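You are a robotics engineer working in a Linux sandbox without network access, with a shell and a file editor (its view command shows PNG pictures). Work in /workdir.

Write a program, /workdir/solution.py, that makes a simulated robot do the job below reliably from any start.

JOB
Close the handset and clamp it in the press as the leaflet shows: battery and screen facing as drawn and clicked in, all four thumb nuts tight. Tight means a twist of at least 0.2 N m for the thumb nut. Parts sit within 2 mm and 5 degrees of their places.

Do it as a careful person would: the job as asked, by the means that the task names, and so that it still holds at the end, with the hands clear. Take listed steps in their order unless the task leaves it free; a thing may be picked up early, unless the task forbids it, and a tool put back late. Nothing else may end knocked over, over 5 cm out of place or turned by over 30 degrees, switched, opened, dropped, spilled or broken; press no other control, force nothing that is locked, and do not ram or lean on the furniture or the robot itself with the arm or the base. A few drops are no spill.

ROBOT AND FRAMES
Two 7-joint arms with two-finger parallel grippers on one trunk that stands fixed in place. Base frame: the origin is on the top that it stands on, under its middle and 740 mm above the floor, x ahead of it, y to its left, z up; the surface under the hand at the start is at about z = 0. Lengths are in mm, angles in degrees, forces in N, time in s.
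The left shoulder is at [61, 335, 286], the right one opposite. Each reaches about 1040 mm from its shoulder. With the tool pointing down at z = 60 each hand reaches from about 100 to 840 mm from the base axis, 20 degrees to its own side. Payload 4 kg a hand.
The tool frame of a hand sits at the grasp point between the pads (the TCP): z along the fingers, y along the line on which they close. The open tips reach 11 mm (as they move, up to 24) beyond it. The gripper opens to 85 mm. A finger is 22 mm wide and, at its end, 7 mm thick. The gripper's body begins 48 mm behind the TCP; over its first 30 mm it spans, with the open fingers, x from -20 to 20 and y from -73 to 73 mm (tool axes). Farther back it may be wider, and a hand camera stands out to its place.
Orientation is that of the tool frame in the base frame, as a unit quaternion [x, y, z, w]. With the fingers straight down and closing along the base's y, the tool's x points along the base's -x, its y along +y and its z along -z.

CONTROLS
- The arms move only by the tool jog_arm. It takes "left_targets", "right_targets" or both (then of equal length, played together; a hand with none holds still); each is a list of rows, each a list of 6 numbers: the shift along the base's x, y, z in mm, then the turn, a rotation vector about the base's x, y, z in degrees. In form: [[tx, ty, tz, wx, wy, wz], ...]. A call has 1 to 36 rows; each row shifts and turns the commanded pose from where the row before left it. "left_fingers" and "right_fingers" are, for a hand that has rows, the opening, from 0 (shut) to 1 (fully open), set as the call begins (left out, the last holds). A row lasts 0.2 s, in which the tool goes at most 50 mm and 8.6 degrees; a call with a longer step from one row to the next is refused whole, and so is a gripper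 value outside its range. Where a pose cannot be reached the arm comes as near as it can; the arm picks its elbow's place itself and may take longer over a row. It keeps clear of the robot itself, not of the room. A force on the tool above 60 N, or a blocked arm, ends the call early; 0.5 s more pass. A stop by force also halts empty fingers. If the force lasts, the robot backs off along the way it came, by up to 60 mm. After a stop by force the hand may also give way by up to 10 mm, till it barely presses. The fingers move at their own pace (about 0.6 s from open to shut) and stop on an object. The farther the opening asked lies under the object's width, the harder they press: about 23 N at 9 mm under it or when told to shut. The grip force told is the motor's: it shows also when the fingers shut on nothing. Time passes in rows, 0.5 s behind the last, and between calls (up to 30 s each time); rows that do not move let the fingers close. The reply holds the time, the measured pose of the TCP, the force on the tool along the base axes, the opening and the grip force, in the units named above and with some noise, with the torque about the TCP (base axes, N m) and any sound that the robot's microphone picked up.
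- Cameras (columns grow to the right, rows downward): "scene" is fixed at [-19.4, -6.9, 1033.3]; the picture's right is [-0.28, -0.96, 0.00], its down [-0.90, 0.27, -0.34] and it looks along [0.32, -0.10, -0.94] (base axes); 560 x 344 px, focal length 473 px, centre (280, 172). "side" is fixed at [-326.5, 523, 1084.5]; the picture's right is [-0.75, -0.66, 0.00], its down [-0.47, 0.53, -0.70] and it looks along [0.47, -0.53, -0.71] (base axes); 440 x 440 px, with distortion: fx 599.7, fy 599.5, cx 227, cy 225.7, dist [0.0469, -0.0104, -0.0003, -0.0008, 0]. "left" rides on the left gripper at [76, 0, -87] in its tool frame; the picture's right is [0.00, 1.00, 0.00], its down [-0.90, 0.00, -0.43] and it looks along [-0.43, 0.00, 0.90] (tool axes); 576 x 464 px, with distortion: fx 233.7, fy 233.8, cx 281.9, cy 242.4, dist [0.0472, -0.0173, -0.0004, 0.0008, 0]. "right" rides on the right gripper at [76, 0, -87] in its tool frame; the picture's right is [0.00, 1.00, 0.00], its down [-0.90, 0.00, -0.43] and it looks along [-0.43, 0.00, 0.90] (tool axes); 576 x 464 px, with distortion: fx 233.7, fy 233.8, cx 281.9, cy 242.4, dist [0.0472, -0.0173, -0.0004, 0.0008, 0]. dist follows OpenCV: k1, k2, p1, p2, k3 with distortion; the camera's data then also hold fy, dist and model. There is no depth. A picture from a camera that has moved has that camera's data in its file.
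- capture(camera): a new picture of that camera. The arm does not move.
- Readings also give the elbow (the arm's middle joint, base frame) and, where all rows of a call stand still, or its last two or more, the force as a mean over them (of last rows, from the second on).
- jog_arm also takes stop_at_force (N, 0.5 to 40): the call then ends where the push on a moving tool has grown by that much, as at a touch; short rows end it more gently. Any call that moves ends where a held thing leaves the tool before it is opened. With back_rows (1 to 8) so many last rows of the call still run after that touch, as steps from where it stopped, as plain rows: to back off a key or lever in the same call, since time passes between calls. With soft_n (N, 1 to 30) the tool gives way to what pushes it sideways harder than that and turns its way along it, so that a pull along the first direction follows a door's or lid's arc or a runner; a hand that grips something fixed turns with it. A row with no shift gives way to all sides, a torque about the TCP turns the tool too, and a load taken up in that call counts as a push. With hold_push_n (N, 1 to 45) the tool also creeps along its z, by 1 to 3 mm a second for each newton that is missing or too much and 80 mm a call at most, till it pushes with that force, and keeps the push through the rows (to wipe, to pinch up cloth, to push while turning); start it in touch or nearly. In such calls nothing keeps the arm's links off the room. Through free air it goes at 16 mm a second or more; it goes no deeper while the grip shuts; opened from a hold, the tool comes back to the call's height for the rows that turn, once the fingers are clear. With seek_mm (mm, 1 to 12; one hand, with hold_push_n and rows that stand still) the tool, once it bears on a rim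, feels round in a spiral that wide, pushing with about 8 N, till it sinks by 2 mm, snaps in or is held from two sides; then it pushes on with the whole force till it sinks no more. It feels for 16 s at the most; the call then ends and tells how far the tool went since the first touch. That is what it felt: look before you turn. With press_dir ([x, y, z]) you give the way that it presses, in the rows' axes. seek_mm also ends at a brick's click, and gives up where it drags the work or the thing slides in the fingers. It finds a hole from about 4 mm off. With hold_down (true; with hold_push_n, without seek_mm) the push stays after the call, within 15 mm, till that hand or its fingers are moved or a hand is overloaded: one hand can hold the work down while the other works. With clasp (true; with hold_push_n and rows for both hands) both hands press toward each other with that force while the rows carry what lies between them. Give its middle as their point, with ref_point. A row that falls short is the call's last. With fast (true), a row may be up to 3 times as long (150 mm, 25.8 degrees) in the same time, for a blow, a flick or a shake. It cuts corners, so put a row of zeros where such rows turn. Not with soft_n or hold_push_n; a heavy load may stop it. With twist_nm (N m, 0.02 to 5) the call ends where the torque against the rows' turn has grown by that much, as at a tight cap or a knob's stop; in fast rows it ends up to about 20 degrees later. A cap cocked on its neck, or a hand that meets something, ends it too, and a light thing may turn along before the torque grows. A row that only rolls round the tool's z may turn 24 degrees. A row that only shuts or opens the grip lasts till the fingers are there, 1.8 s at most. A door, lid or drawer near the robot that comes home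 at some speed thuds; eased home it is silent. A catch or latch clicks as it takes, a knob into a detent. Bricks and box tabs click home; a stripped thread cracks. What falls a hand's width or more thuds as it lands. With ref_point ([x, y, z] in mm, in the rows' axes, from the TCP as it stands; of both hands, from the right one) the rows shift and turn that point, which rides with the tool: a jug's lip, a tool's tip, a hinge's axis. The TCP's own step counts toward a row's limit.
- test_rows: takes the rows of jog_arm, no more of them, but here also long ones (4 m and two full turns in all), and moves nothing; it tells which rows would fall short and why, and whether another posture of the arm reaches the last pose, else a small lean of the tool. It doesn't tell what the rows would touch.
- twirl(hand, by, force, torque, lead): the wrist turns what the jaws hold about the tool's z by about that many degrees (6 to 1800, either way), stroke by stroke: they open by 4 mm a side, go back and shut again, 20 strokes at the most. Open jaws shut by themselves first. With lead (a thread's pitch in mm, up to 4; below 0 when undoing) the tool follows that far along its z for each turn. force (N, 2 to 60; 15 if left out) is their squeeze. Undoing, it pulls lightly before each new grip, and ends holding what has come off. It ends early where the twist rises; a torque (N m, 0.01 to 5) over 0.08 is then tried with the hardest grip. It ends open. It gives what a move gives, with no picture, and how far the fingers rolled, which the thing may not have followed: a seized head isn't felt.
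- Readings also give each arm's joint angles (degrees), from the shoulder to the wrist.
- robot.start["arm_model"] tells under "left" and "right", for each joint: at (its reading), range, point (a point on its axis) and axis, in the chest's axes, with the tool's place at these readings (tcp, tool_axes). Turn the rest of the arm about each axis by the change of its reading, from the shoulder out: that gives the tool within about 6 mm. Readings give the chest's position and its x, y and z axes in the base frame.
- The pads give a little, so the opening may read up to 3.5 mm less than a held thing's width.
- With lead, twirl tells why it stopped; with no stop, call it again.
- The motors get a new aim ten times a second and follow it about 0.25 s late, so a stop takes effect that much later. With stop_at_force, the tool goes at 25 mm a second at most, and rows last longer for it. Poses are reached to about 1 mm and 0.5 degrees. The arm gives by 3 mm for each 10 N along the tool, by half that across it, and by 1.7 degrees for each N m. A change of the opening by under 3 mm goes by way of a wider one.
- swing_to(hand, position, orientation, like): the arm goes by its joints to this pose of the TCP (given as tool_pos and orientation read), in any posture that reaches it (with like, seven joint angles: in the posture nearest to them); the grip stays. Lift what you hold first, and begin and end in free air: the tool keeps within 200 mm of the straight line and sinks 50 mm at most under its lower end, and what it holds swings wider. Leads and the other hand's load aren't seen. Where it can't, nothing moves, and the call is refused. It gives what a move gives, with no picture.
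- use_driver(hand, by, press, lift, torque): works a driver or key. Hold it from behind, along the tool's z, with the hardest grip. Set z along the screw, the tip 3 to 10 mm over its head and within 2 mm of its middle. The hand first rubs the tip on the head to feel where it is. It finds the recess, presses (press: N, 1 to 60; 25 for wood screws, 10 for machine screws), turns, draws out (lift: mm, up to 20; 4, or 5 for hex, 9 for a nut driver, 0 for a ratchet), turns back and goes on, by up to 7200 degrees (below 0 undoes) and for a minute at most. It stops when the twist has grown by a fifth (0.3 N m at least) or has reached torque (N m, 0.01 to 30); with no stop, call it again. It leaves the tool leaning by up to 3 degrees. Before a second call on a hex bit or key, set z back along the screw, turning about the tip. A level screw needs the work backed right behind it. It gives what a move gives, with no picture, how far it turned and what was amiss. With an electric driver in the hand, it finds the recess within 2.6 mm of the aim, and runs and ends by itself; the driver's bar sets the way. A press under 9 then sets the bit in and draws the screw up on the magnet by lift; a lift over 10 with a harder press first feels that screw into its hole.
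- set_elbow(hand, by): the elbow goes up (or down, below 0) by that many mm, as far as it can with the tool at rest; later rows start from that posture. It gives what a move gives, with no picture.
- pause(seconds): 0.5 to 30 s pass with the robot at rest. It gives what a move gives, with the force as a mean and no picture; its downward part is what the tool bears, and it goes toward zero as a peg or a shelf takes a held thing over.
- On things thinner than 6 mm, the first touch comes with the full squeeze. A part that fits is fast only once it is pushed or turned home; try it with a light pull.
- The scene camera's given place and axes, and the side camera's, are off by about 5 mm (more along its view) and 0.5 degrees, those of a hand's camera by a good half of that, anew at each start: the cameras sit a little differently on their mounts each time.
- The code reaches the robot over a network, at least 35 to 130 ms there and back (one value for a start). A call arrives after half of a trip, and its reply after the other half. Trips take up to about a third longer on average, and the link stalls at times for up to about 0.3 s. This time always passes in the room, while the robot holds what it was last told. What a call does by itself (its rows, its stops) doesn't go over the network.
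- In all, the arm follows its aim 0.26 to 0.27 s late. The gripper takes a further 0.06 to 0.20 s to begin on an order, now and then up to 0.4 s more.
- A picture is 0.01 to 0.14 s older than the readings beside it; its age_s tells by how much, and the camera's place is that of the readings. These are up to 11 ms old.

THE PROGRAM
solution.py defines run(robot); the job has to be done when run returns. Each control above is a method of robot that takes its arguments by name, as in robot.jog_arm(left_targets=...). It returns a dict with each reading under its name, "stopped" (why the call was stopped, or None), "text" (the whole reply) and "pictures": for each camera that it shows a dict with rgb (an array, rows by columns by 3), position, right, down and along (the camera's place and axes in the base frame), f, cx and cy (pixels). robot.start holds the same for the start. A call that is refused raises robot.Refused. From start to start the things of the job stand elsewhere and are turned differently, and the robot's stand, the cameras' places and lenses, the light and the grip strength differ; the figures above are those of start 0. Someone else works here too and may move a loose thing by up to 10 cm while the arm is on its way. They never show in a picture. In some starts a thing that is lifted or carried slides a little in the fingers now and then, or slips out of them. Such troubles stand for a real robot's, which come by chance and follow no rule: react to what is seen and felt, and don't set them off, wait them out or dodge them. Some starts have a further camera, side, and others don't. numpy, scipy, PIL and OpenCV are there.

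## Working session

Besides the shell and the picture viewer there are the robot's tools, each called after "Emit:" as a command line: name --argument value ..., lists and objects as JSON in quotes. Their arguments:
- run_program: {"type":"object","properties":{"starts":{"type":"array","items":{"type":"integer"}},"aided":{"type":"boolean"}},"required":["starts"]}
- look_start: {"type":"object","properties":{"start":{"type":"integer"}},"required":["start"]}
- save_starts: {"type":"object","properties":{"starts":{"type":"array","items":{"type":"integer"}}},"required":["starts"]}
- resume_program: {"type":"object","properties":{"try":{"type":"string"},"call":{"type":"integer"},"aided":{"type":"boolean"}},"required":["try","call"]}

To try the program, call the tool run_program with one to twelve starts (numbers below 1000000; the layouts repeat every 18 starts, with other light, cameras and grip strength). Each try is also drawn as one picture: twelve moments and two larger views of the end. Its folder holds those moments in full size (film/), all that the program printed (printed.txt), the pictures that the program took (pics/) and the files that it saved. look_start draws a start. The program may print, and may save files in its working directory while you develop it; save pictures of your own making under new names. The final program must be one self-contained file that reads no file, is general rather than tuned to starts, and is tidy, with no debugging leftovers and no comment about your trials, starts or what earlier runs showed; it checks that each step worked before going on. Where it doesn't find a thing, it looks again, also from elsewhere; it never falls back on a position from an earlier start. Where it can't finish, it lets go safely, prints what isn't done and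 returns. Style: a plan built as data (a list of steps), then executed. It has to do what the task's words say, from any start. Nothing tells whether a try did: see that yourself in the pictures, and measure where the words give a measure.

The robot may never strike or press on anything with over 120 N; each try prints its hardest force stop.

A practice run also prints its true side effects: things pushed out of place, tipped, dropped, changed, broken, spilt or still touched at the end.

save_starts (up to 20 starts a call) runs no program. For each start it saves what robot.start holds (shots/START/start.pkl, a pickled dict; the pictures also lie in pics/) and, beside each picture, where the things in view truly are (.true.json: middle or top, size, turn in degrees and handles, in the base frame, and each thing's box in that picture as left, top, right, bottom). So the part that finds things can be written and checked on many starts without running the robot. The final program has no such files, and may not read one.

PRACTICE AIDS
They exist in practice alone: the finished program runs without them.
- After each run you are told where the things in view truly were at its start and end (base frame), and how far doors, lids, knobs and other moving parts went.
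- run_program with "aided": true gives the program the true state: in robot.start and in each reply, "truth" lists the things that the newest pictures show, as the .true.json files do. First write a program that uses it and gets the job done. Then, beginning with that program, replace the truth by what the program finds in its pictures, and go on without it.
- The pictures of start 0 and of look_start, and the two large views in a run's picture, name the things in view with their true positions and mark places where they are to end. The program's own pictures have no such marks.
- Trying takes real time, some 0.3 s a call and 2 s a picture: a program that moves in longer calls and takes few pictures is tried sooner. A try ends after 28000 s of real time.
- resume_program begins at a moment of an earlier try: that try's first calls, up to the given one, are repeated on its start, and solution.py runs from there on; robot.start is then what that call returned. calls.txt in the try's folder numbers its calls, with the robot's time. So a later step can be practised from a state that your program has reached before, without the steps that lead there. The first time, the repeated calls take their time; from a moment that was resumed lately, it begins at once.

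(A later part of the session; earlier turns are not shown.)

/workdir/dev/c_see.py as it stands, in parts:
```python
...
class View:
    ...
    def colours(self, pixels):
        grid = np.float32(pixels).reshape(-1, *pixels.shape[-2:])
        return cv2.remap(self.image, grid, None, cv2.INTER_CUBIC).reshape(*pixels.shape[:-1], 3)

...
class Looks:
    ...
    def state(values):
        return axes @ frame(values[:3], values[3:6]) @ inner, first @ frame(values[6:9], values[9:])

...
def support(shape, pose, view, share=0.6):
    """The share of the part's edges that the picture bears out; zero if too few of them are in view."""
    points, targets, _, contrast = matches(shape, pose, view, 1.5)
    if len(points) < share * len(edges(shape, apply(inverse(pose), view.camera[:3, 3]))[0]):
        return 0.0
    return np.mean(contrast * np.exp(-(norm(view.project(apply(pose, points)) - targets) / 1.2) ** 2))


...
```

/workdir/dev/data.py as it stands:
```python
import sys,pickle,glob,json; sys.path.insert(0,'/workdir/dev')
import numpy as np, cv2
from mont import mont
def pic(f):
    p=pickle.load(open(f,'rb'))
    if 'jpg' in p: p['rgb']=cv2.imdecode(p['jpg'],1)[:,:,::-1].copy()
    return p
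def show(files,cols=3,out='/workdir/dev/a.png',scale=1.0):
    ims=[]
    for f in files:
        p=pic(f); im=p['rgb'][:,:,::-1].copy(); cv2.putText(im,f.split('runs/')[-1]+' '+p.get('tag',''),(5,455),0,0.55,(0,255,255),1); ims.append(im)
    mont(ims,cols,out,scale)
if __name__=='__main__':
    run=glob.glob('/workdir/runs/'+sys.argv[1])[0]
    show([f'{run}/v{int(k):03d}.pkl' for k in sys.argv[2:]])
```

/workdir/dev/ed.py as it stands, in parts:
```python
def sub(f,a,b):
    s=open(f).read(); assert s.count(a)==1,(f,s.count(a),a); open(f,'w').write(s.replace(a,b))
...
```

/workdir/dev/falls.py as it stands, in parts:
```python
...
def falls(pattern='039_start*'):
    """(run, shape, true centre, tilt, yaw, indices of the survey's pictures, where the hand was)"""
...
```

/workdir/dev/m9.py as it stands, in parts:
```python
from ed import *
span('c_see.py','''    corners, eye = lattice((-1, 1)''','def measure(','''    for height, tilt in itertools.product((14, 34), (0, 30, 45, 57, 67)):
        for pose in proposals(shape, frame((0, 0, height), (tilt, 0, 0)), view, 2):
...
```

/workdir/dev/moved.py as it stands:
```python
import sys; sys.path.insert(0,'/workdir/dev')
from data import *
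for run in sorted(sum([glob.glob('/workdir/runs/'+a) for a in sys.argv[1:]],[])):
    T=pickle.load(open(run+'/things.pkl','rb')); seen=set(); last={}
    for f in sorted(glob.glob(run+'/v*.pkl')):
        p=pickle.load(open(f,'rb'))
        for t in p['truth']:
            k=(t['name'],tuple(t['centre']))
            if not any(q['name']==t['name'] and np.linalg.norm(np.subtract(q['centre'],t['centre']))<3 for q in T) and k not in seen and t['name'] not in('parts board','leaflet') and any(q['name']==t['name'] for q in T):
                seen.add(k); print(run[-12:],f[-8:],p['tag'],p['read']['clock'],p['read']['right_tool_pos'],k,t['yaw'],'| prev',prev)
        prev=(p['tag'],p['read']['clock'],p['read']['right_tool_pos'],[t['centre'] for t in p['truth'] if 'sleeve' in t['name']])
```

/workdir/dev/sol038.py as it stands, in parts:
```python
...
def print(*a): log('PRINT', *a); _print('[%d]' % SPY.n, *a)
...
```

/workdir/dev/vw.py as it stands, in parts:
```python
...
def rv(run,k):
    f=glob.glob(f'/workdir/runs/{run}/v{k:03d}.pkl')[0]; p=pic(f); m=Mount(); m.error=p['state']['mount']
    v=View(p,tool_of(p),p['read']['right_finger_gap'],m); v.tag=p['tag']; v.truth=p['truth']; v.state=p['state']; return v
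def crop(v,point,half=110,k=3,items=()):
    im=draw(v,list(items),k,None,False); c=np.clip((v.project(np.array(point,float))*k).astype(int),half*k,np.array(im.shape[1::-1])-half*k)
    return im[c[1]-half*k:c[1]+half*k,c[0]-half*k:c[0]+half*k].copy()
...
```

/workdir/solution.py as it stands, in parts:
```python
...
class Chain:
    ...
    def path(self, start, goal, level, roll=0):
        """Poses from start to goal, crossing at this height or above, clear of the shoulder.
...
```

```bash
cd /workdir/dev; for f in dbg.py spy.py truth.py drop.py falls.py p18.py vw.py ed.py mkres.py lg.sh mk.sh p11.py; do echo "#### $f"; cat $f; done
```

```text
#### dbg.py


# ---- debugging hooks (development only)
import pickle, time, traceback
np.set_printoptions(precision=1, suppress=True, linewidth=220)
_log = None
def log(*a):
    global _log
    _log = _log or open('log.txt', 'w', buffering=1); _log.write(' '.join(map(str, a)) + '\n')
class Spy:
    def __init__(s, robot, quiet=False):
        s.r = robot; s.start = robot.start; s.Refused = robot.Refused; s.last = robot.start; s.n = 0; s.k = 0; s.quiet = quiet; s.t0 = time.time(); s.tag = ''; s.truth = None; s.worker = None
        pickle.dump({k: v for k, v in robot.start.items()}, open('start.pkl', 'wb'))
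    def __getattr__(s, name):
        def f(**kw):
            r = getattr(s.r, name)(**kw); s.n += 1
            if name == 'capture':
                p = dict(r['pictures'][kw['camera']]); p['jpg'] = cv2.imencode('.png', np.array(p.pop('rgb'))[:, :, ::-1])[1]
                p['read'] = {k: v for k, v in s.last.items() if k.startswith(('right', 'clock'))}; p['truth'] = r.get('truth'); p['tag'] = s.tag; s.truth = r.get('truth'); p['state'] = s.worker and s.dump(s.worker)
                pickle.dump(p, open('v%03d.pkl' % s.k, 'wb')); log('  #%d capture v%03d %s' % (s.n, s.k, s.tag)); s.k += 1
            elif 'clock' in r:
                if name == 'twirl' and not hasattr(Spy, 'told'): Spy.told = 1; log('KEYS', [k for k in r if not k.startswith(('left', 'right'))])
                s.last = r; h = 'left' if 'left_targets' in kw or kw.get('hand') == 'left' else 'right'
                P = np.eye(4); P[:3, :3] = Rotation.from_quat(r[h + '_orientation']).as_matrix(); t = tipping(-P[:3, 2])
                extra = [x[:110] for x in r['text'].split('\n') if not x.startswith(('left', 'right', 'clock', 'chest'))]
                opts = {k: (len(v) if k.endswith('targets') else round(v * 85) if k.endswith('fingers') else v) for k, v in kw.items() if k not in ('hand', 'position', 'orientation', 'like')}
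                if not s.quiet: log('  #%d %s %s t%.0f/%.0f %s h%.1f tilt%.1f gap%.1f F%s Tz%.2f J%s %s' % (s.n, name[:5], ' '.join('%s=%s' % (k.replace('right_', '')[:4], v) for k, v in opts.items()), r['clock'], time.time() - s.t0, r[h + '_tool_pos'], azimuth((frame(turn=-t) @ P)[:3, 0]), norm(t), r[h + '_finger_gap'], np.round(r[h + '_contact_force']).astype(int), r[h + '_ft_torque'][2], str(np.round(r[h + '_joint angles']).astype(int)) + ' E' + str(np.round(r[h + '_elbow']).astype(int)), ' | '.join(extra)))
            else: log('  #%d %s %s' % (s.n, name, r['text'][:200]))
            return r
        return f
#### spy.py


# ---- development wrappers: log every step and compare with the truth
_run = run
def _truth(shape, point):
    T = [p for p in true_parts(SPY.truth or []) if p.shape is shape]
    return min(T, key=lambda p: norm(p.position - point)) if T else None
def _cmp(shape, pose):
    t = _truth(shape, pose[:3, 3])
    if t is None: return 'at %s slope %.1f' % (pose[:3, 3], slope(pose))
    if shape is PLATE: t.pose[2, 3] += 0
    return 'at %s slope %.1f err %s yaw %.1f ttilt %d' % (pose[:3, 3], slope(pose), pose[:3, 3] - t.position, 0 if shape.bore else (azimuth(pose[:3, 0]) - azimuth(t.pose[:3, 0]) + shape.period / 2) % shape.period - shape.period / 2, t.tilt)
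def _wrap(name, after=None):
    f = getattr(Worker, name)
    def g(w, *a, **k):
        old = SPY.tag; SPY.tag = name + ' ' + ' '.join(getattr(x, 'shape', x).name for x in a + (w.held,) if isinstance(x, (Shape, Part))); SPY.worker = w
        before = None if w.grip is None else w.grip.copy(); t = time.process_time()
        try: r = f(w, *a, **k)
        except Setback as e: log('SETBACK in', name, e); raise
        finally: SPY.tag = old
        if after: log('@', name, after(w, a, r, before), 'cpu %.1f' % (time.process_time() - t))
        return r
    setattr(Worker, name, g)
_wrap('find_press', lambda w, a, r, b: _cmp(BASE, w.base.pose) + ' mount %s sup %s' % (step_to(np.eye(4), w.mount.error), [round(float(support(BASE, w.base.pose, v)), 2) for v in w.base.views]))
_wrap('survey', lambda w, a, r, b: '\n' + '\n'.join('@    %s %s slope %.0f score %.2f n%d' % (p.shape.name, p.position, slope(p.pose), p.score, len(p.views)) for p in w.loose))
_wrap('confirm', lambda w, a, r, b: a[0].shape.name + ' ' + _cmp(a[0].shape, a[0].pose))
_wrap('gauge', lambda w, a, r, b: w.held.shape.name + ' change %s ' % step_to(inverse(b), inverse(w.grip)) + _cmp(w.held.shape, w.arm.pose @ inverse(w.grip)))
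_wrap('inspect', lambda w, a, r, b: a[0].name + (' off %s ' % step_to(a[1], r.pose) + _cmp(a[0], r.pose) if r else ' NOT SEEN'))
_wrap('lower', lambda w, a, r, b: 'short %.1f' % r)
_wrap('check_press', lambda w, a, r, b: '')
ATTEMPTS = 4
for _n in ('pick', 'bring', 'set_aside', 'recover'): _wrap(_n, lambda w, a, r, b: '')
_measure = measure
def measure(shape, pose, views, levels):
    p = _measure(shape, pose, views, levels)
    if SPY.tag.startswith('inspect'): log('@   measure score %.2f err %s' % (p.score, step_to(pose, p.pose)))
    return p
_carry = carry_out
def carry_out(worker, step):
    log('=== %s  (call %d, t %.0f)' % (step.title, SPY.n, SPY.last['clock'])); SPY.worker = worker
    pickle.dump(dump_state(worker, step), open('state%03d.pkl' % SPY.n, 'wb'))
    return _carry(worker, step)
def dump_state(w, step=None):
    P = lambda p: p and (p.shape.name, p.pose.copy())
    return dict(step=step and PLAN.index(step), base=P(w.base), seated={k: P(p) for k, p in w.seated.items()}, loose=[P(p) for p in w.loose], spots=[P(p) for p in w.spots], held=P(w.held), grip=w.grip, mount=w.mount.error)
_print = print
def print(*a): log('PRINT', *a); _print('[%d]' % SPY.n, *a)
def run(robot):
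    global SPY
    SPY = Spy(robot); SPY.dump = dump_state
    try: _run(SPY)
    except Exception: log(traceback.format_exc()); raise
#### truth.py
NAMES = {'press base': BASE, 'blue silicone pad': BLUE_PAD, 'open handset': HANDSET, 'long battery': BATTERY, 'new screen': SCREEN, 'red silicone pad': RED_PAD, 'stop sleeve': SLEEVE, 'press plate': PLATE, 'thumb nut': NUT}
def true_parts(things):
    out = []
    for t in things:
        sh = NAMES.get(t['name'])
        if sh is None: continue
        x, y, z = t['centre']; b = t['foot_top_z'][0]; tilt = t.get('tilt', 0)
        if sh.bore and tilt > 60: pose = frame((x, y, z)) @ spin(t['yaw'] + 90) @ frame(turn=(0, 90, 0))
        elif sh.bore: pose = frame((x, y, b + sh.size[2] / 2 if tilt < 3 else z))
        else: pose = frame((x, y, b + sh.size[2] / 2)) @ spin(t['yaw'] + 90)
        p = Part(sh, pose); p.tilt = tilt; out.append(p)
    return out
#### drop.py
# ---- development: let go of each part once, somewhere on its way to the press
DROP = __SHAPES__
LAST = __LAST__
ATTEMPTS = 4
del PLAN[LAST:]
_travel = Arm.travel
def travel(arm, goal, solids, gap=None, load=()):
    w = SPY.worker
    if w and w.held and w.held.shape in DROP and w.setbacks == 0 and SPY.tag.startswith('bring'):
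        rng = np.random.default_rng(int(abs(arm.pose[:3, 3]).sum() * 1000))
        path = subdivided(arm.pose, arm.way(goal, solids, gap, load), 10)
        k = int(len(path) * min(1, rng.uniform(0.15, 1.1))); k = max(1, min(k, len(path)))
        at = moved(path[k - 1], np.r_[0, 0, 0, rng.normal(0, 6, 2), 0])
        arm.follow(path[:k][3::4] + [at]); width = w.held.shape.width
        arm.follow([path[min(k + 5, len(path) - 1)], path[min(k + 5, len(path) - 1)]], gap=width + 8); arm.fingers(width - 6)
        log('DROPPED', w.held.shape.name, 'at', at[:3, 3] - w.base.position * [1, 1, 0])
        raise Setback('test drop')
    return _travel(arm, goal, solids, gap, load)
Arm.travel = travel
_check = Worker.check_press
def check_press(w):
    _check(w)
    if w.fell_at is not None and SPY.truth:
        for t in SPY.truth:
            if NAMES.get(t['name']) is STEP.shape and not (STEP.shape.bore and norm(np.array(t['centre'][:2]) - w.fell_at[:2]) > 100 and not t.get('tilt')): log('LANDED', t['name'], np.array(t['centre']) - w.base.position * [1, 1, 0], 'tilt', t.get('tilt'), 'yaw', t['yaw'])
Worker.check_press = check_press
_carry2 = carry_out
def carry_out(worker, step):
    global STEP
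    STEP = step
    return _carry2(worker, step)
_print = lambda *a: None
#### falls.py
import sys,re; sys.path.insert(0,'/workdir/dev')
from vw import *
def falls(pattern='039_start*'):
    """(run, shape, true centre, tilt, yaw, indices of the survey's pictures, where the hand was)"""
    out=[]
    for d in sorted(glob.glob('/workdir/runs/'+pattern),key=lambda d:int(d.split('start')[1])):
        run=d.split('/')[-1]; L=open(d+'/log.txt').read().split('DROPPED')[1:]
        for block in L:
            name=block.split(' at')[0].strip(); block=block.split('\n===')[0]
            ks=[int(k) for k in re.findall(r'capture v(\d+) survey',block.split('@ survey')[0])]; k0=int(re.search(r'capture v(\d+)',block)[1])
            p=pic(f'{d}/v{k0:03d}.pkl'); T=[t for t in p['truth'] if NAMES.get(t['name']) is SH[name]]
            if T: out.append((run,SH[name],np.array(T[0]['centre']),T[0].get('tilt',0),T[0]['yaw']+90,ks,k0,np.array(p['read']['right_tool_pos'])))
    return out
if __name__=='__main__':
    ims=[]
    for run,sh,c,tilt,yaw,ks,k0,at in falls():
        if ks and (tilt>15 or sh is BATTERY):
            im=cv2.resize(crop(rv(run,ks[0]),c,100,2),(320,320),interpolation=cv2.INTER_AREA); cv2.putText(im,f'{run[9:]} t{tilt}',(5,20),0,.7,(0,255,255),2); ims.append(im)
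    ims=(ims+[ims[0]*0]*16)[:16]; cv2.imwrite('a.png',np.vstack([np.hstack(ims[i:i+4]) for i in range(0,16,4)]))
#### p18.py
from falls import *
from multiprocessing import Pool
def one(f):
    run,sh,c,tilt,yaw,ks,k0,at=f; t=time.time()
    V=[rv(run,k) for k in (ks[:3] or [k0])]; C=[]
    for v in V:
        P=[(score(sh,p,v),p) for p in tilted(sh,v,lambda p:norm(p[:2]-at[:2])<150)]
        P.sort(key=lambda x:-x[0]); C+=[(s,p) for s,p in P[:3]]
    M=[(measure(sh,p,V,[0,5,14,16]),s) for s,p in C]; M.sort(key=lambda m:-m[0].score); m=M[0][0]
    good=sum(norm(x.position-c)<4 and abs(slope(x.pose)-tilt)<5 for x,_ in M); bad=max([x.score for x,_ in M if not(norm(x.position-c)<4 and abs(slope(x.pose)-tilt)<5)],default=0)
    return '%s %s tilt %d: err %s slope %.0f score %.2f n%d good %d/%d worstbad %.2f %.0fs'%(run[9:],sh.name[-7:],tilt,(m.position-c).round(1),slope(m.pose),m.score,len(m.views),good,len(M),bad,time.time()-t)
if __name__=='__main__': print('\n'.join(Pool(2).map(one,falls())))
#### vw.py
from ds import *
SH={s.name:s for s in (BASE,BLUE_PAD,HANDSET,BATTERY,SCREEN,RED_PAD,SLEEVE,PLATE,NUT)}
def rv(run,k):
    f=glob.glob(f'/workdir/runs/{run}/v{k:03d}.pkl')[0]; p=pic(f); m=Mount(); m.error=p['state']['mount']
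    v=View(p,tool_of(p),p['read']['right_finger_gap'],m); v.tag=p['tag']; v.truth=p['truth']; v.state=p['state']; return v
def crop(v,point,half=110,k=3,items=()):
    im=draw(v,list(items),k,None,False); c=np.clip((v.project(np.array(point,float))*k).astype(int),half*k,np.array(im.shape[1::-1])-half*k)
    return im[c[1]-half*k:c[1]+half*k,c[0]-half*k:c[0]+half*k].copy()
exec(compile(open('/workdir/dev/d_job.py').read(),'/workdir/dev/d_job.py','exec'),globals())
class Fake:
    Refused=ValueError
    def __init__(s,run): s.start=pickle.load(open(f'/workdir/runs/{run}/start.pkl','rb'))
def worker(run,k):
    """worker as it was at picture k"""
    w=Worker(Fake(run)); p=pic(f'/workdir/runs/{run}/v{k:03d}.pkl'); S=p['state']; P=lambda p:p and Part(SH[p[0]],p[1])
    w.base,w.seated,w.loose=P(S['base']),{k:P(p) for k,p in S['seated'].items()},[P(p) for p in S['loose']]
    w.spots,w.held,w.grip,w.mount.error=[P(p) if isinstance(p,tuple) else Part(SLEEVE,frame(p+[0,0,9.5])) for p in S['spots']],P(S['held']),S['grip'],S['mount']; w.arm.reply=p['read']; return w
def desc(w,T): t=tipping(-T[:3,2]); return '%s h%.0f tilt%.0f tw%.0f J%s'%(T[:3,3].round(),azimuth((frame(turn=-t)@T)[:3,0]),norm(t),w.arm.chain.twist(T),None if (j:=w.arm.chain.solve(T)) is None else j.round())
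#### ed.py
def sub(f,a,b):
    s=open(f).read(); assert s.count(a)==1,(f,s.count(a),a); open(f,'w').write(s.replace(a,b))
def span(f,a,b,new):
    s=open(f).read(); i=s.index(a); j=s.index(b,i) if b else len(s); open(f,'w').write(s[:i]+new+s[j:])
#### mkres.py
"""mkres.py RUN STATEFILE [experiment.py]: solution.py that goes on from a saved state"""
import sys,pickle,base64,subprocess
sys.path.insert(0,'/workdir/dev')
run,sf=sys.argv[1:3]
st=pickle.load(open(f'/workdir/runs/{run}/start.pkl','rb')); state=pickle.load(open(f'/workdir/runs/{run}/{sf}.pkl','rb')); state=state.get('state',state)
subprocess.run('./mk.sh a_core b_parts c_see d_job dbg truth spy',shell=True,cwd='/workdir/dev')
blob=base64.b64encode(pickle.dumps((st['arm_model'],state))).decode()
open('/workdir/solution.py','a').write(f'''
import base64
MODEL, STATE = pickle.loads(base64.b64decode("{blob}"))
SH = {{s.name: s for s in (BASE,) + LOOSE}}
def experiment(w):
    for step in PLAN[STATE['step']:{sys.argv[4] if len(sys.argv)>4 else ''}]:
        if not carry_out(w, step): break
    w.withdraw()
def _run(robot):
    robot.start['arm_model'] = MODEL
    w = Worker(robot); robot.worker = w; P = lambda p: p and Part(SH[p[0]], p[1])
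    w.base, w.seated, w.loose = P(STATE['base']), {{k: P(p) for k, p in STATE['seated'].items()}}, [P(p) for p in STATE['loose']]
    w.spots, w.held, w.grip, w.mount.error = [P(p) if isinstance(p, tuple) else Part(SLEEVE, frame(p + [0, 0, 9.5])) for p in STATE['spots']], P(STATE['held']), STATE['grip'], STATE['mount']
    experiment(w)
'''+(open(sys.argv[3]).read() if len(sys.argv)>3 and sys.argv[3]!='-' else ''))
#### lg.sh
#!/bin/bash
# lg.sh run from to : compact log
awk -v a="#$2 " -v b="#$3 " 'index($0,a){f=1} index($0,b){exit} f' /workdir/runs/$1/log.txt | sed -E 's/ J\[[^]]*\] E\[[^]]*\]//; s/stopped in row ([0-9]+) \(right hand\): the force on the tool changed.*/STOP\1/; s/the right tool went since the first touch/went/; s/ cpu [0-9.]+$//; s/jog_a targ=/j/; s/ Tz-?[0-9.]+//' | grep -v "pause\|^@ pick\|^@ bring" | cut -c1-${4:-170}
#### mk.sh
#!/bin/bash
# mk.sh parts... -> solution.py
cd /workdir/dev; for f in "$@"; do cat $f.py; echo; echo; done > ../solution.py; python -m py_compile ../solution.py
#### p11.py
from ds import *
from multiprocessing import Pool
def one(s):
    V=views(s); P=truths(s); out=[]; found=[]; t=time.time()
    st=pickle.load(open(RUNS[s]+'/start.pkl','rb')); fixed=TRUNK+[column(Chain(st,'right').shoulder,94,340)]
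    for sh in (BASE,BLUE_PAD,HANDSET,BATTERY,SCREEN,RED_PAD,PLATE,NUT,SLEEVE):
        solids=fixed+[x for p in found for x in p.solids()]
        def vacant(pt): return pt[0]>-25 and all(x.distance(np.r_[pt[:2],x.pose[2,3]])>3 for x in solids if x.pose[2,3]<60 or x is fixed[-1]) and (not found or pt[0]<found[0].position[0]+175 and pt[1]<found[0].position[1]+(200 if sh.bore else 400))
        F=find(sh,V[:9] if sh is not BASE else V[:5],sh.count+1,lambda p:float(vacant(p)),LOOKS[sh].levels)
        if len(F)>sh.count: F[-1].score>0.3 and print(s,'EXTRA',sh.name,F[-1].position,round(F[-1].score,2),round(slope(F[-1].pose)),len(F[-1].views))
        F=F[:sh.count]; found+=F; T=[p for p in P if p.shape is sh]
        for f in F:
            p=min(T,key=lambda p:norm(p.position-f.position)); e=step_to(p.pose,f.pose)
            hv=[v for v in V[9:] if v.tag.endswith(sh.name) and norm(apply(inverse(v.tool),f.position)[:2])<14]
            h=measure(sh,f.pose,f.views+hv[:1],LOOKS[sh].levels); h.pose=fit(sh,h.pose,hv[:1],(3,3,0,0,0,0 if sh.bore else 3),(3,2,1.5)) if hv else h.pose; eh=step_to(p.pose,h.pose)
            out.append((s,sh.name,e,eh,f.score,len(f.views),p.tilt,slope(f.pose),slope(h.pose),score(sh,h.pose,hv[0]) if hv else -1,f.position))
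        if len(F)<len(T): print(s,'MISSING',sh.name,[p.position for p in T if all(norm(p.position-f.position)>10 for f in F)])
    return out,time.time()-t
if __name__=='__main__':
    R=Pool(2).map(one,range(18)); print('time',np.mean([r[1] for r in R])); R=[x for r in R for x in r[0]]
    for n in dict.fromkeys(r[1] for r in R):
        A=[r for r in R if r[1]==n]; good=[r for r in A if norm(r[2][:3])<4 and r[6]<3 and r[7]<1]
        for r in A:
            if not any(r is g for g in good) or (n in('open handset','battery','screen') and abs(r[2][5])>3): print('    ODD',r[0],r[1],r[10],r[2][:3],'score %.2f n%d tilt %d/%.0f/%.0f hover %.2f'%r[4:10])
        E=np.array([r[2] for r in good]); H=np.array([r[3] for r in good]); E[:,5]=(E[:,5]+90)%180-90; H[:,5]=(H[:,5]+90)%180-90; k=[0,1,2,5]
        print(n,len(good),'survey',E[:,k].mean(0),E[:,k].std(0),'hover',H[:,k].mean(0),H[:,k].std(0),'minscore',np.sort([r[4] for r in good])[:3],np.sort([r[9] for r in good if r[9]>=0])[:4])
```

```bash
cd /workdir/dev; cat > m10.py <<'E'
from ed import *
sub('c_see.py','''        grid = np.float32(pixels).reshape(-1, *pixels.shape[-2:])
''','''        if not pixels.size:
            return np.zeros((*pixels.shape[:-1], 3))
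        grid = np.float32(pixels).reshape(-1, *pixels.shape[-2:])
''')
sub('c_see.py','if len(points) < share *','if len(points) <= share *')
E
PYTHONPATH=. python m10.py; cat ds.py; time python p18.py 2>&1 | tail -40
```

```text
import sys,pickle,glob,time,os; sys.path.insert(0,'/workdir/dev'); sys.path.insert(0,'/workdir')
import numpy as np, cv2
np.set_printoptions(precision=2, suppress=True, linewidth=220)
cv2.setNumThreads(1)
G={}
for f in ['a_core','b_parts','c_see','truth']:
    if os.path.exists(f'/workdir/dev/{f}.py'): exec(compile(open(f'/workdir/dev/{f}.py').read(),f'/workdir/dev/{f}.py','exec'),globals())
from data import pic
from mont import mont
RUNS={int(r.split('start')[1]):r for r in glob.glob('/workdir/runs/01[23]_start*')}
def tool_of(p):
    T=frame(p['read']['right_tool_pos']); T[:3,:3]=Rotation.from_quat(p['read']['right_orientation']).as_matrix(); return T
def files(s): return sorted(glob.glob(RUNS[s]+'/v*.pkl'))
def truths(s): return true_parts(pickle.load(open(RUNS[s]+'/things.pkl','rb')))
def view(f,mount):
    p=pic(f); v=View(p,tool_of(p),p['read']['right_finger_gap'],mount); v.tag=p['tag']; v.truth=p['truth']; return v
def views(s,cal=True):
    m=Mount()
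    if cal: m.error=pickle.load(open('/workdir/dev/cals.pkl','rb'))[s]
    return [view(f,m) for f in files(s)]
def draw(v,items,k=3,half=None,mask=True):
    im=cv2.resize(np.uint8(v.image[:,:,::-1]),None,fx=k,fy=k,interpolation=cv2.INTER_CUBIC)
    if mask:
        for c in cv2.findContours(v.free,cv2.RETR_LIST,cv2.CHAIN_APPROX_SIMPLE)[0]: cv2.polylines(im,[c*k+k//2],True,(255,0,255),1)
    for sh,pose in items:
        pts=edges(sh,apply(inverse(pose),v.camera[:3,3]))[0]
        for u in (v.project(apply(pose,pts))+.5)*k-.5: cv2.circle(im,tuple(np.int32(u*8)),9,(0,255,0),-1,cv2.LINE_AA,3)
    if half:
        c=np.clip((v.project(items[0][1][:3,3])*k).astype(int),half,np.array(im.shape[1::-1])-half); im=im[c[1]-half:c[1]+half,c[0]-half:c[0]+half].copy()
    return im
0 lue pad tilt 0: err [-0.4  0.1  0. ] slope 0 score 0.69 n1 good 3/3 worstbad 0.00 1s
0 handset tilt 17: err [-0.4 -0.2  0.5] slope 17 score 0.81 n3 good 9/9 worstbad 0.00 3s
0 battery tilt 20: err [-0.5  0.8 -2.9] slope 21 score 0.71 n3 good 2/9 worstbad 0.61 2s
1 lue pad tilt 62: err [ 0.5 -0.6  0.7] slope 62 score 0.79 n3 good 4/9 worstbad 0.40 2s
2 lue pad tilt 2: err [-0.2 -0.  -1. ] slope 0 score 0.86 n3 good 9/9 worstbad 0.00 2s
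2 handset tilt 7: err [-0.1 -0.1  0.5] slope 0 score 0.79 n3 good 0/9 worstbad 0.79 3s
2 battery tilt 1: err [ 19.   16.  -10.3] slope 83 score 0.40 n1 good 0/3 worstbad 0.40 1s
2 screen tilt 8: err [-0.4 -0.9  0.1] slope 8 score 0.40 n1 good 3/3 worstbad 0.00 1s
3 lue pad tilt 2: err [ 0.5 -0.3  1. ] slope 0 score 0.91 n3 good 9/9 worstbad 0.00 2s
3 handset tilt 13: err [-0.6  0.1 -1. ] slope 12 score 0.60 n1 good 3/3 worstbad 0.00 1s
3 battery tilt 0: err [-0.2 -0.4 -2. ] slope 0 score 0.50 n3 good 7/9 worstbad 0.41 2s
4 lue pad tilt 19: err [ 0.8 -0.3  0.7] slope 19 score 0.87 n3 good 9/9 worstbad 0.00 2s
5 lue pad tilt 19: err [0.3 0.2 0.7] slope 20 score 0.86 n3 good 9/9 worstbad 0.00 2s
5 handset tilt 62: err [-3.8  7.   5. ] slope 34 score 0.20 n3 good 0/9 worstbad 0.20 3s
6 lue pad tilt 23: err [ 0.  -0.4  0.7] slope 23 score 0.88 n3 good 8/9 worstbad 0.32 2s
6 handset tilt 33: err [0.3 0.2 1. ] slope 32 score 0.81 n3 good 6/9 worstbad 0.57 3s
7 lue pad tilt 20: err [-0.2  0.7 -0. ] slope 21 score 0.92 n3 good 9/9 worstbad 0.00 2s
7 handset tilt 58: err [-89.3  18.9   9.4] slope 83 score 0.20 n3 good 0/9 worstbad 0.20 3s
8 lue pad tilt 19: err [1.  0.5 0.3] slope 21 score 0.93 n3 good 9/9 worstbad 0.00 2s
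8 handset tilt 48: err [ 1.2 -0.1  0.2] slope 49 score 0.76 n3 good 4/9 worstbad 0.43 3s
10 lue pad tilt 17: err [ 0.3 -0.   0. ] slope 19 score 0.89 n3 good 9/9 worstbad 0.00 2s
13 lue pad tilt 52: err [-0.7 -0.8  1.1] slope 52 score 0.88 n3 good 9/9 worstbad 0.00 2s
14 lue pad tilt 8: err [0.3 0.7 0.6] slope 8 score 0.88 n3 good 9/9 worstbad 0.00 2s
14 handset tilt 18: err [-0.6  0.5  0.5] slope 18 score 0.82 n3 good 8/9 worstbad 0.51 3s
real	0m29.762s
user	0m53.881s
sys	0m0.764s
```

```bash
cd /workdir/dev; cat > p19.py <<'E'
from falls import *
rows=[]
for run,sh,c,tilt,yaw,ks,k0,at in falls():
    if (run[9:],sh.name[-7:]) in (('5','handset'),('7','handset'),('0','battery'),('3','battery')):
        print(run,c,tilt,yaw,at,ks[:4],rv(run,ks[0]).state['base'][1][:3,3])
        rows.append(np.hstack([cv2.resize(crop(rv(run,k),c,100,2),(300,300),interpolation=cv2.INTER_AREA) for k in [k0]+ks[:3]]))
cv2.imwrite('a.png',np.vstack(rows))
E
python p19.py; python moved.py 2>&1 | tail -30
```

```text
039_start0 [345. -15.  10.] 20 11.0 [340.5 -54.9 140.8] [54, 55, 56, 57] [ 344.99 -104.7     8.  ]
039_start3 [343. -53.  18.] 0 -6.0 [336.5 -94.7 143.7] [54, 55, 56, 57] [ 345.28 -105.18    8.  ]
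039_start5 [337.  11.  27.] 62 1.0 [305.1 -39.3 137.7] [50, 51, 52, 53] [295.56 -54.49   8.  ]
039_start7 [ 381. -336.   26.] 58 3.0 [ 349.6 -396.   140.3] [41, 42, 43, 44] [ 345.14 -404.48    8.  ]
```

View /workdir/dev/a.png

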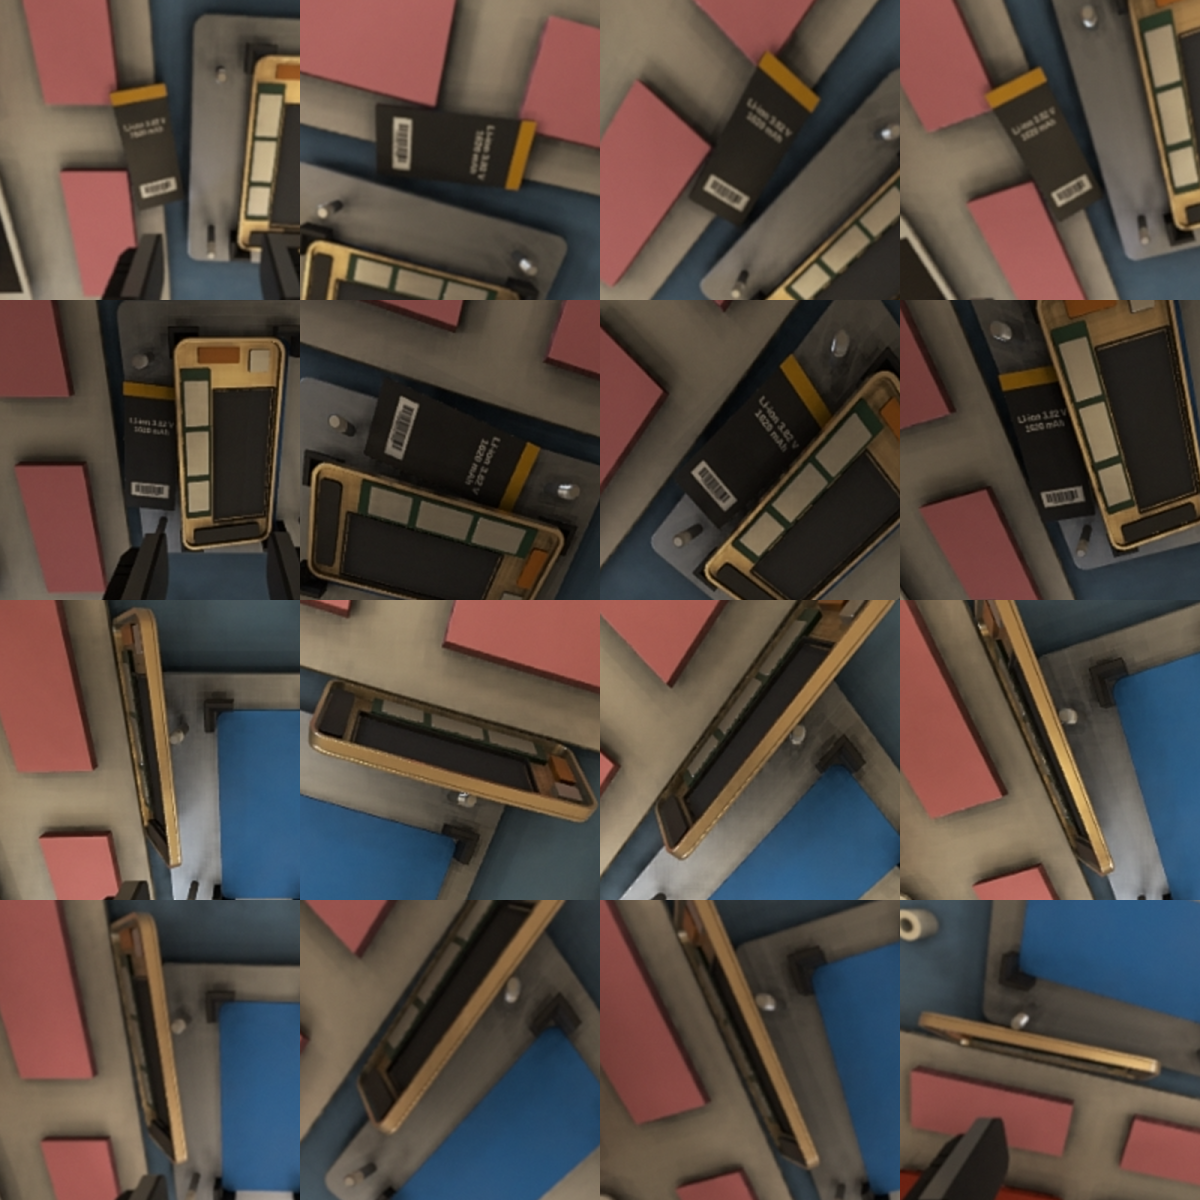

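```bash
cd /workdir/dev; sed 's/__SHAPES__/(SLEEVE, PLATE, NUT)/; s/__LAST__/15/' drop.py | sed "s/and w.setbacks == 0 and/and w.setbacks == 0 and STEP.title[:12] not in ('put sleeve 1', 'put sleeve 3') and/" > drop1.py; ./mk.sh a_core b_parts c_see d_job dbg truth spy drop1; grep -n "setbacks == 0" ../solution.py; python - <<'E'
import sys; sys.path.insert(0,'/workdir')
import solution as s
print([x.title for x in s.PLAN])
E
```

```text
1532:    if w and w.held and w.held.shape in DROP and w.setbacks == 0 and STEP.title[:12] not in ('put sleeve 1', 'put sleeve 3') and SPY.tag.startswith('bring'):
['find the press and the parts', 'lay the blue pad on the base', 'lay the open handset on the pad', 'click the battery in', 'click the screen in', 'lay the red pad on the screen', 'put sleeve 1 on its stud', 'put sleeve 2 on its stud', 'put sleeve 3 on its stud', 'put sleeve 4 on its stud', 'lay the clear plate on', 'screw on nut 1', 'screw on nut 2', 'screw on nut 3', 'screw on nut 4']
```

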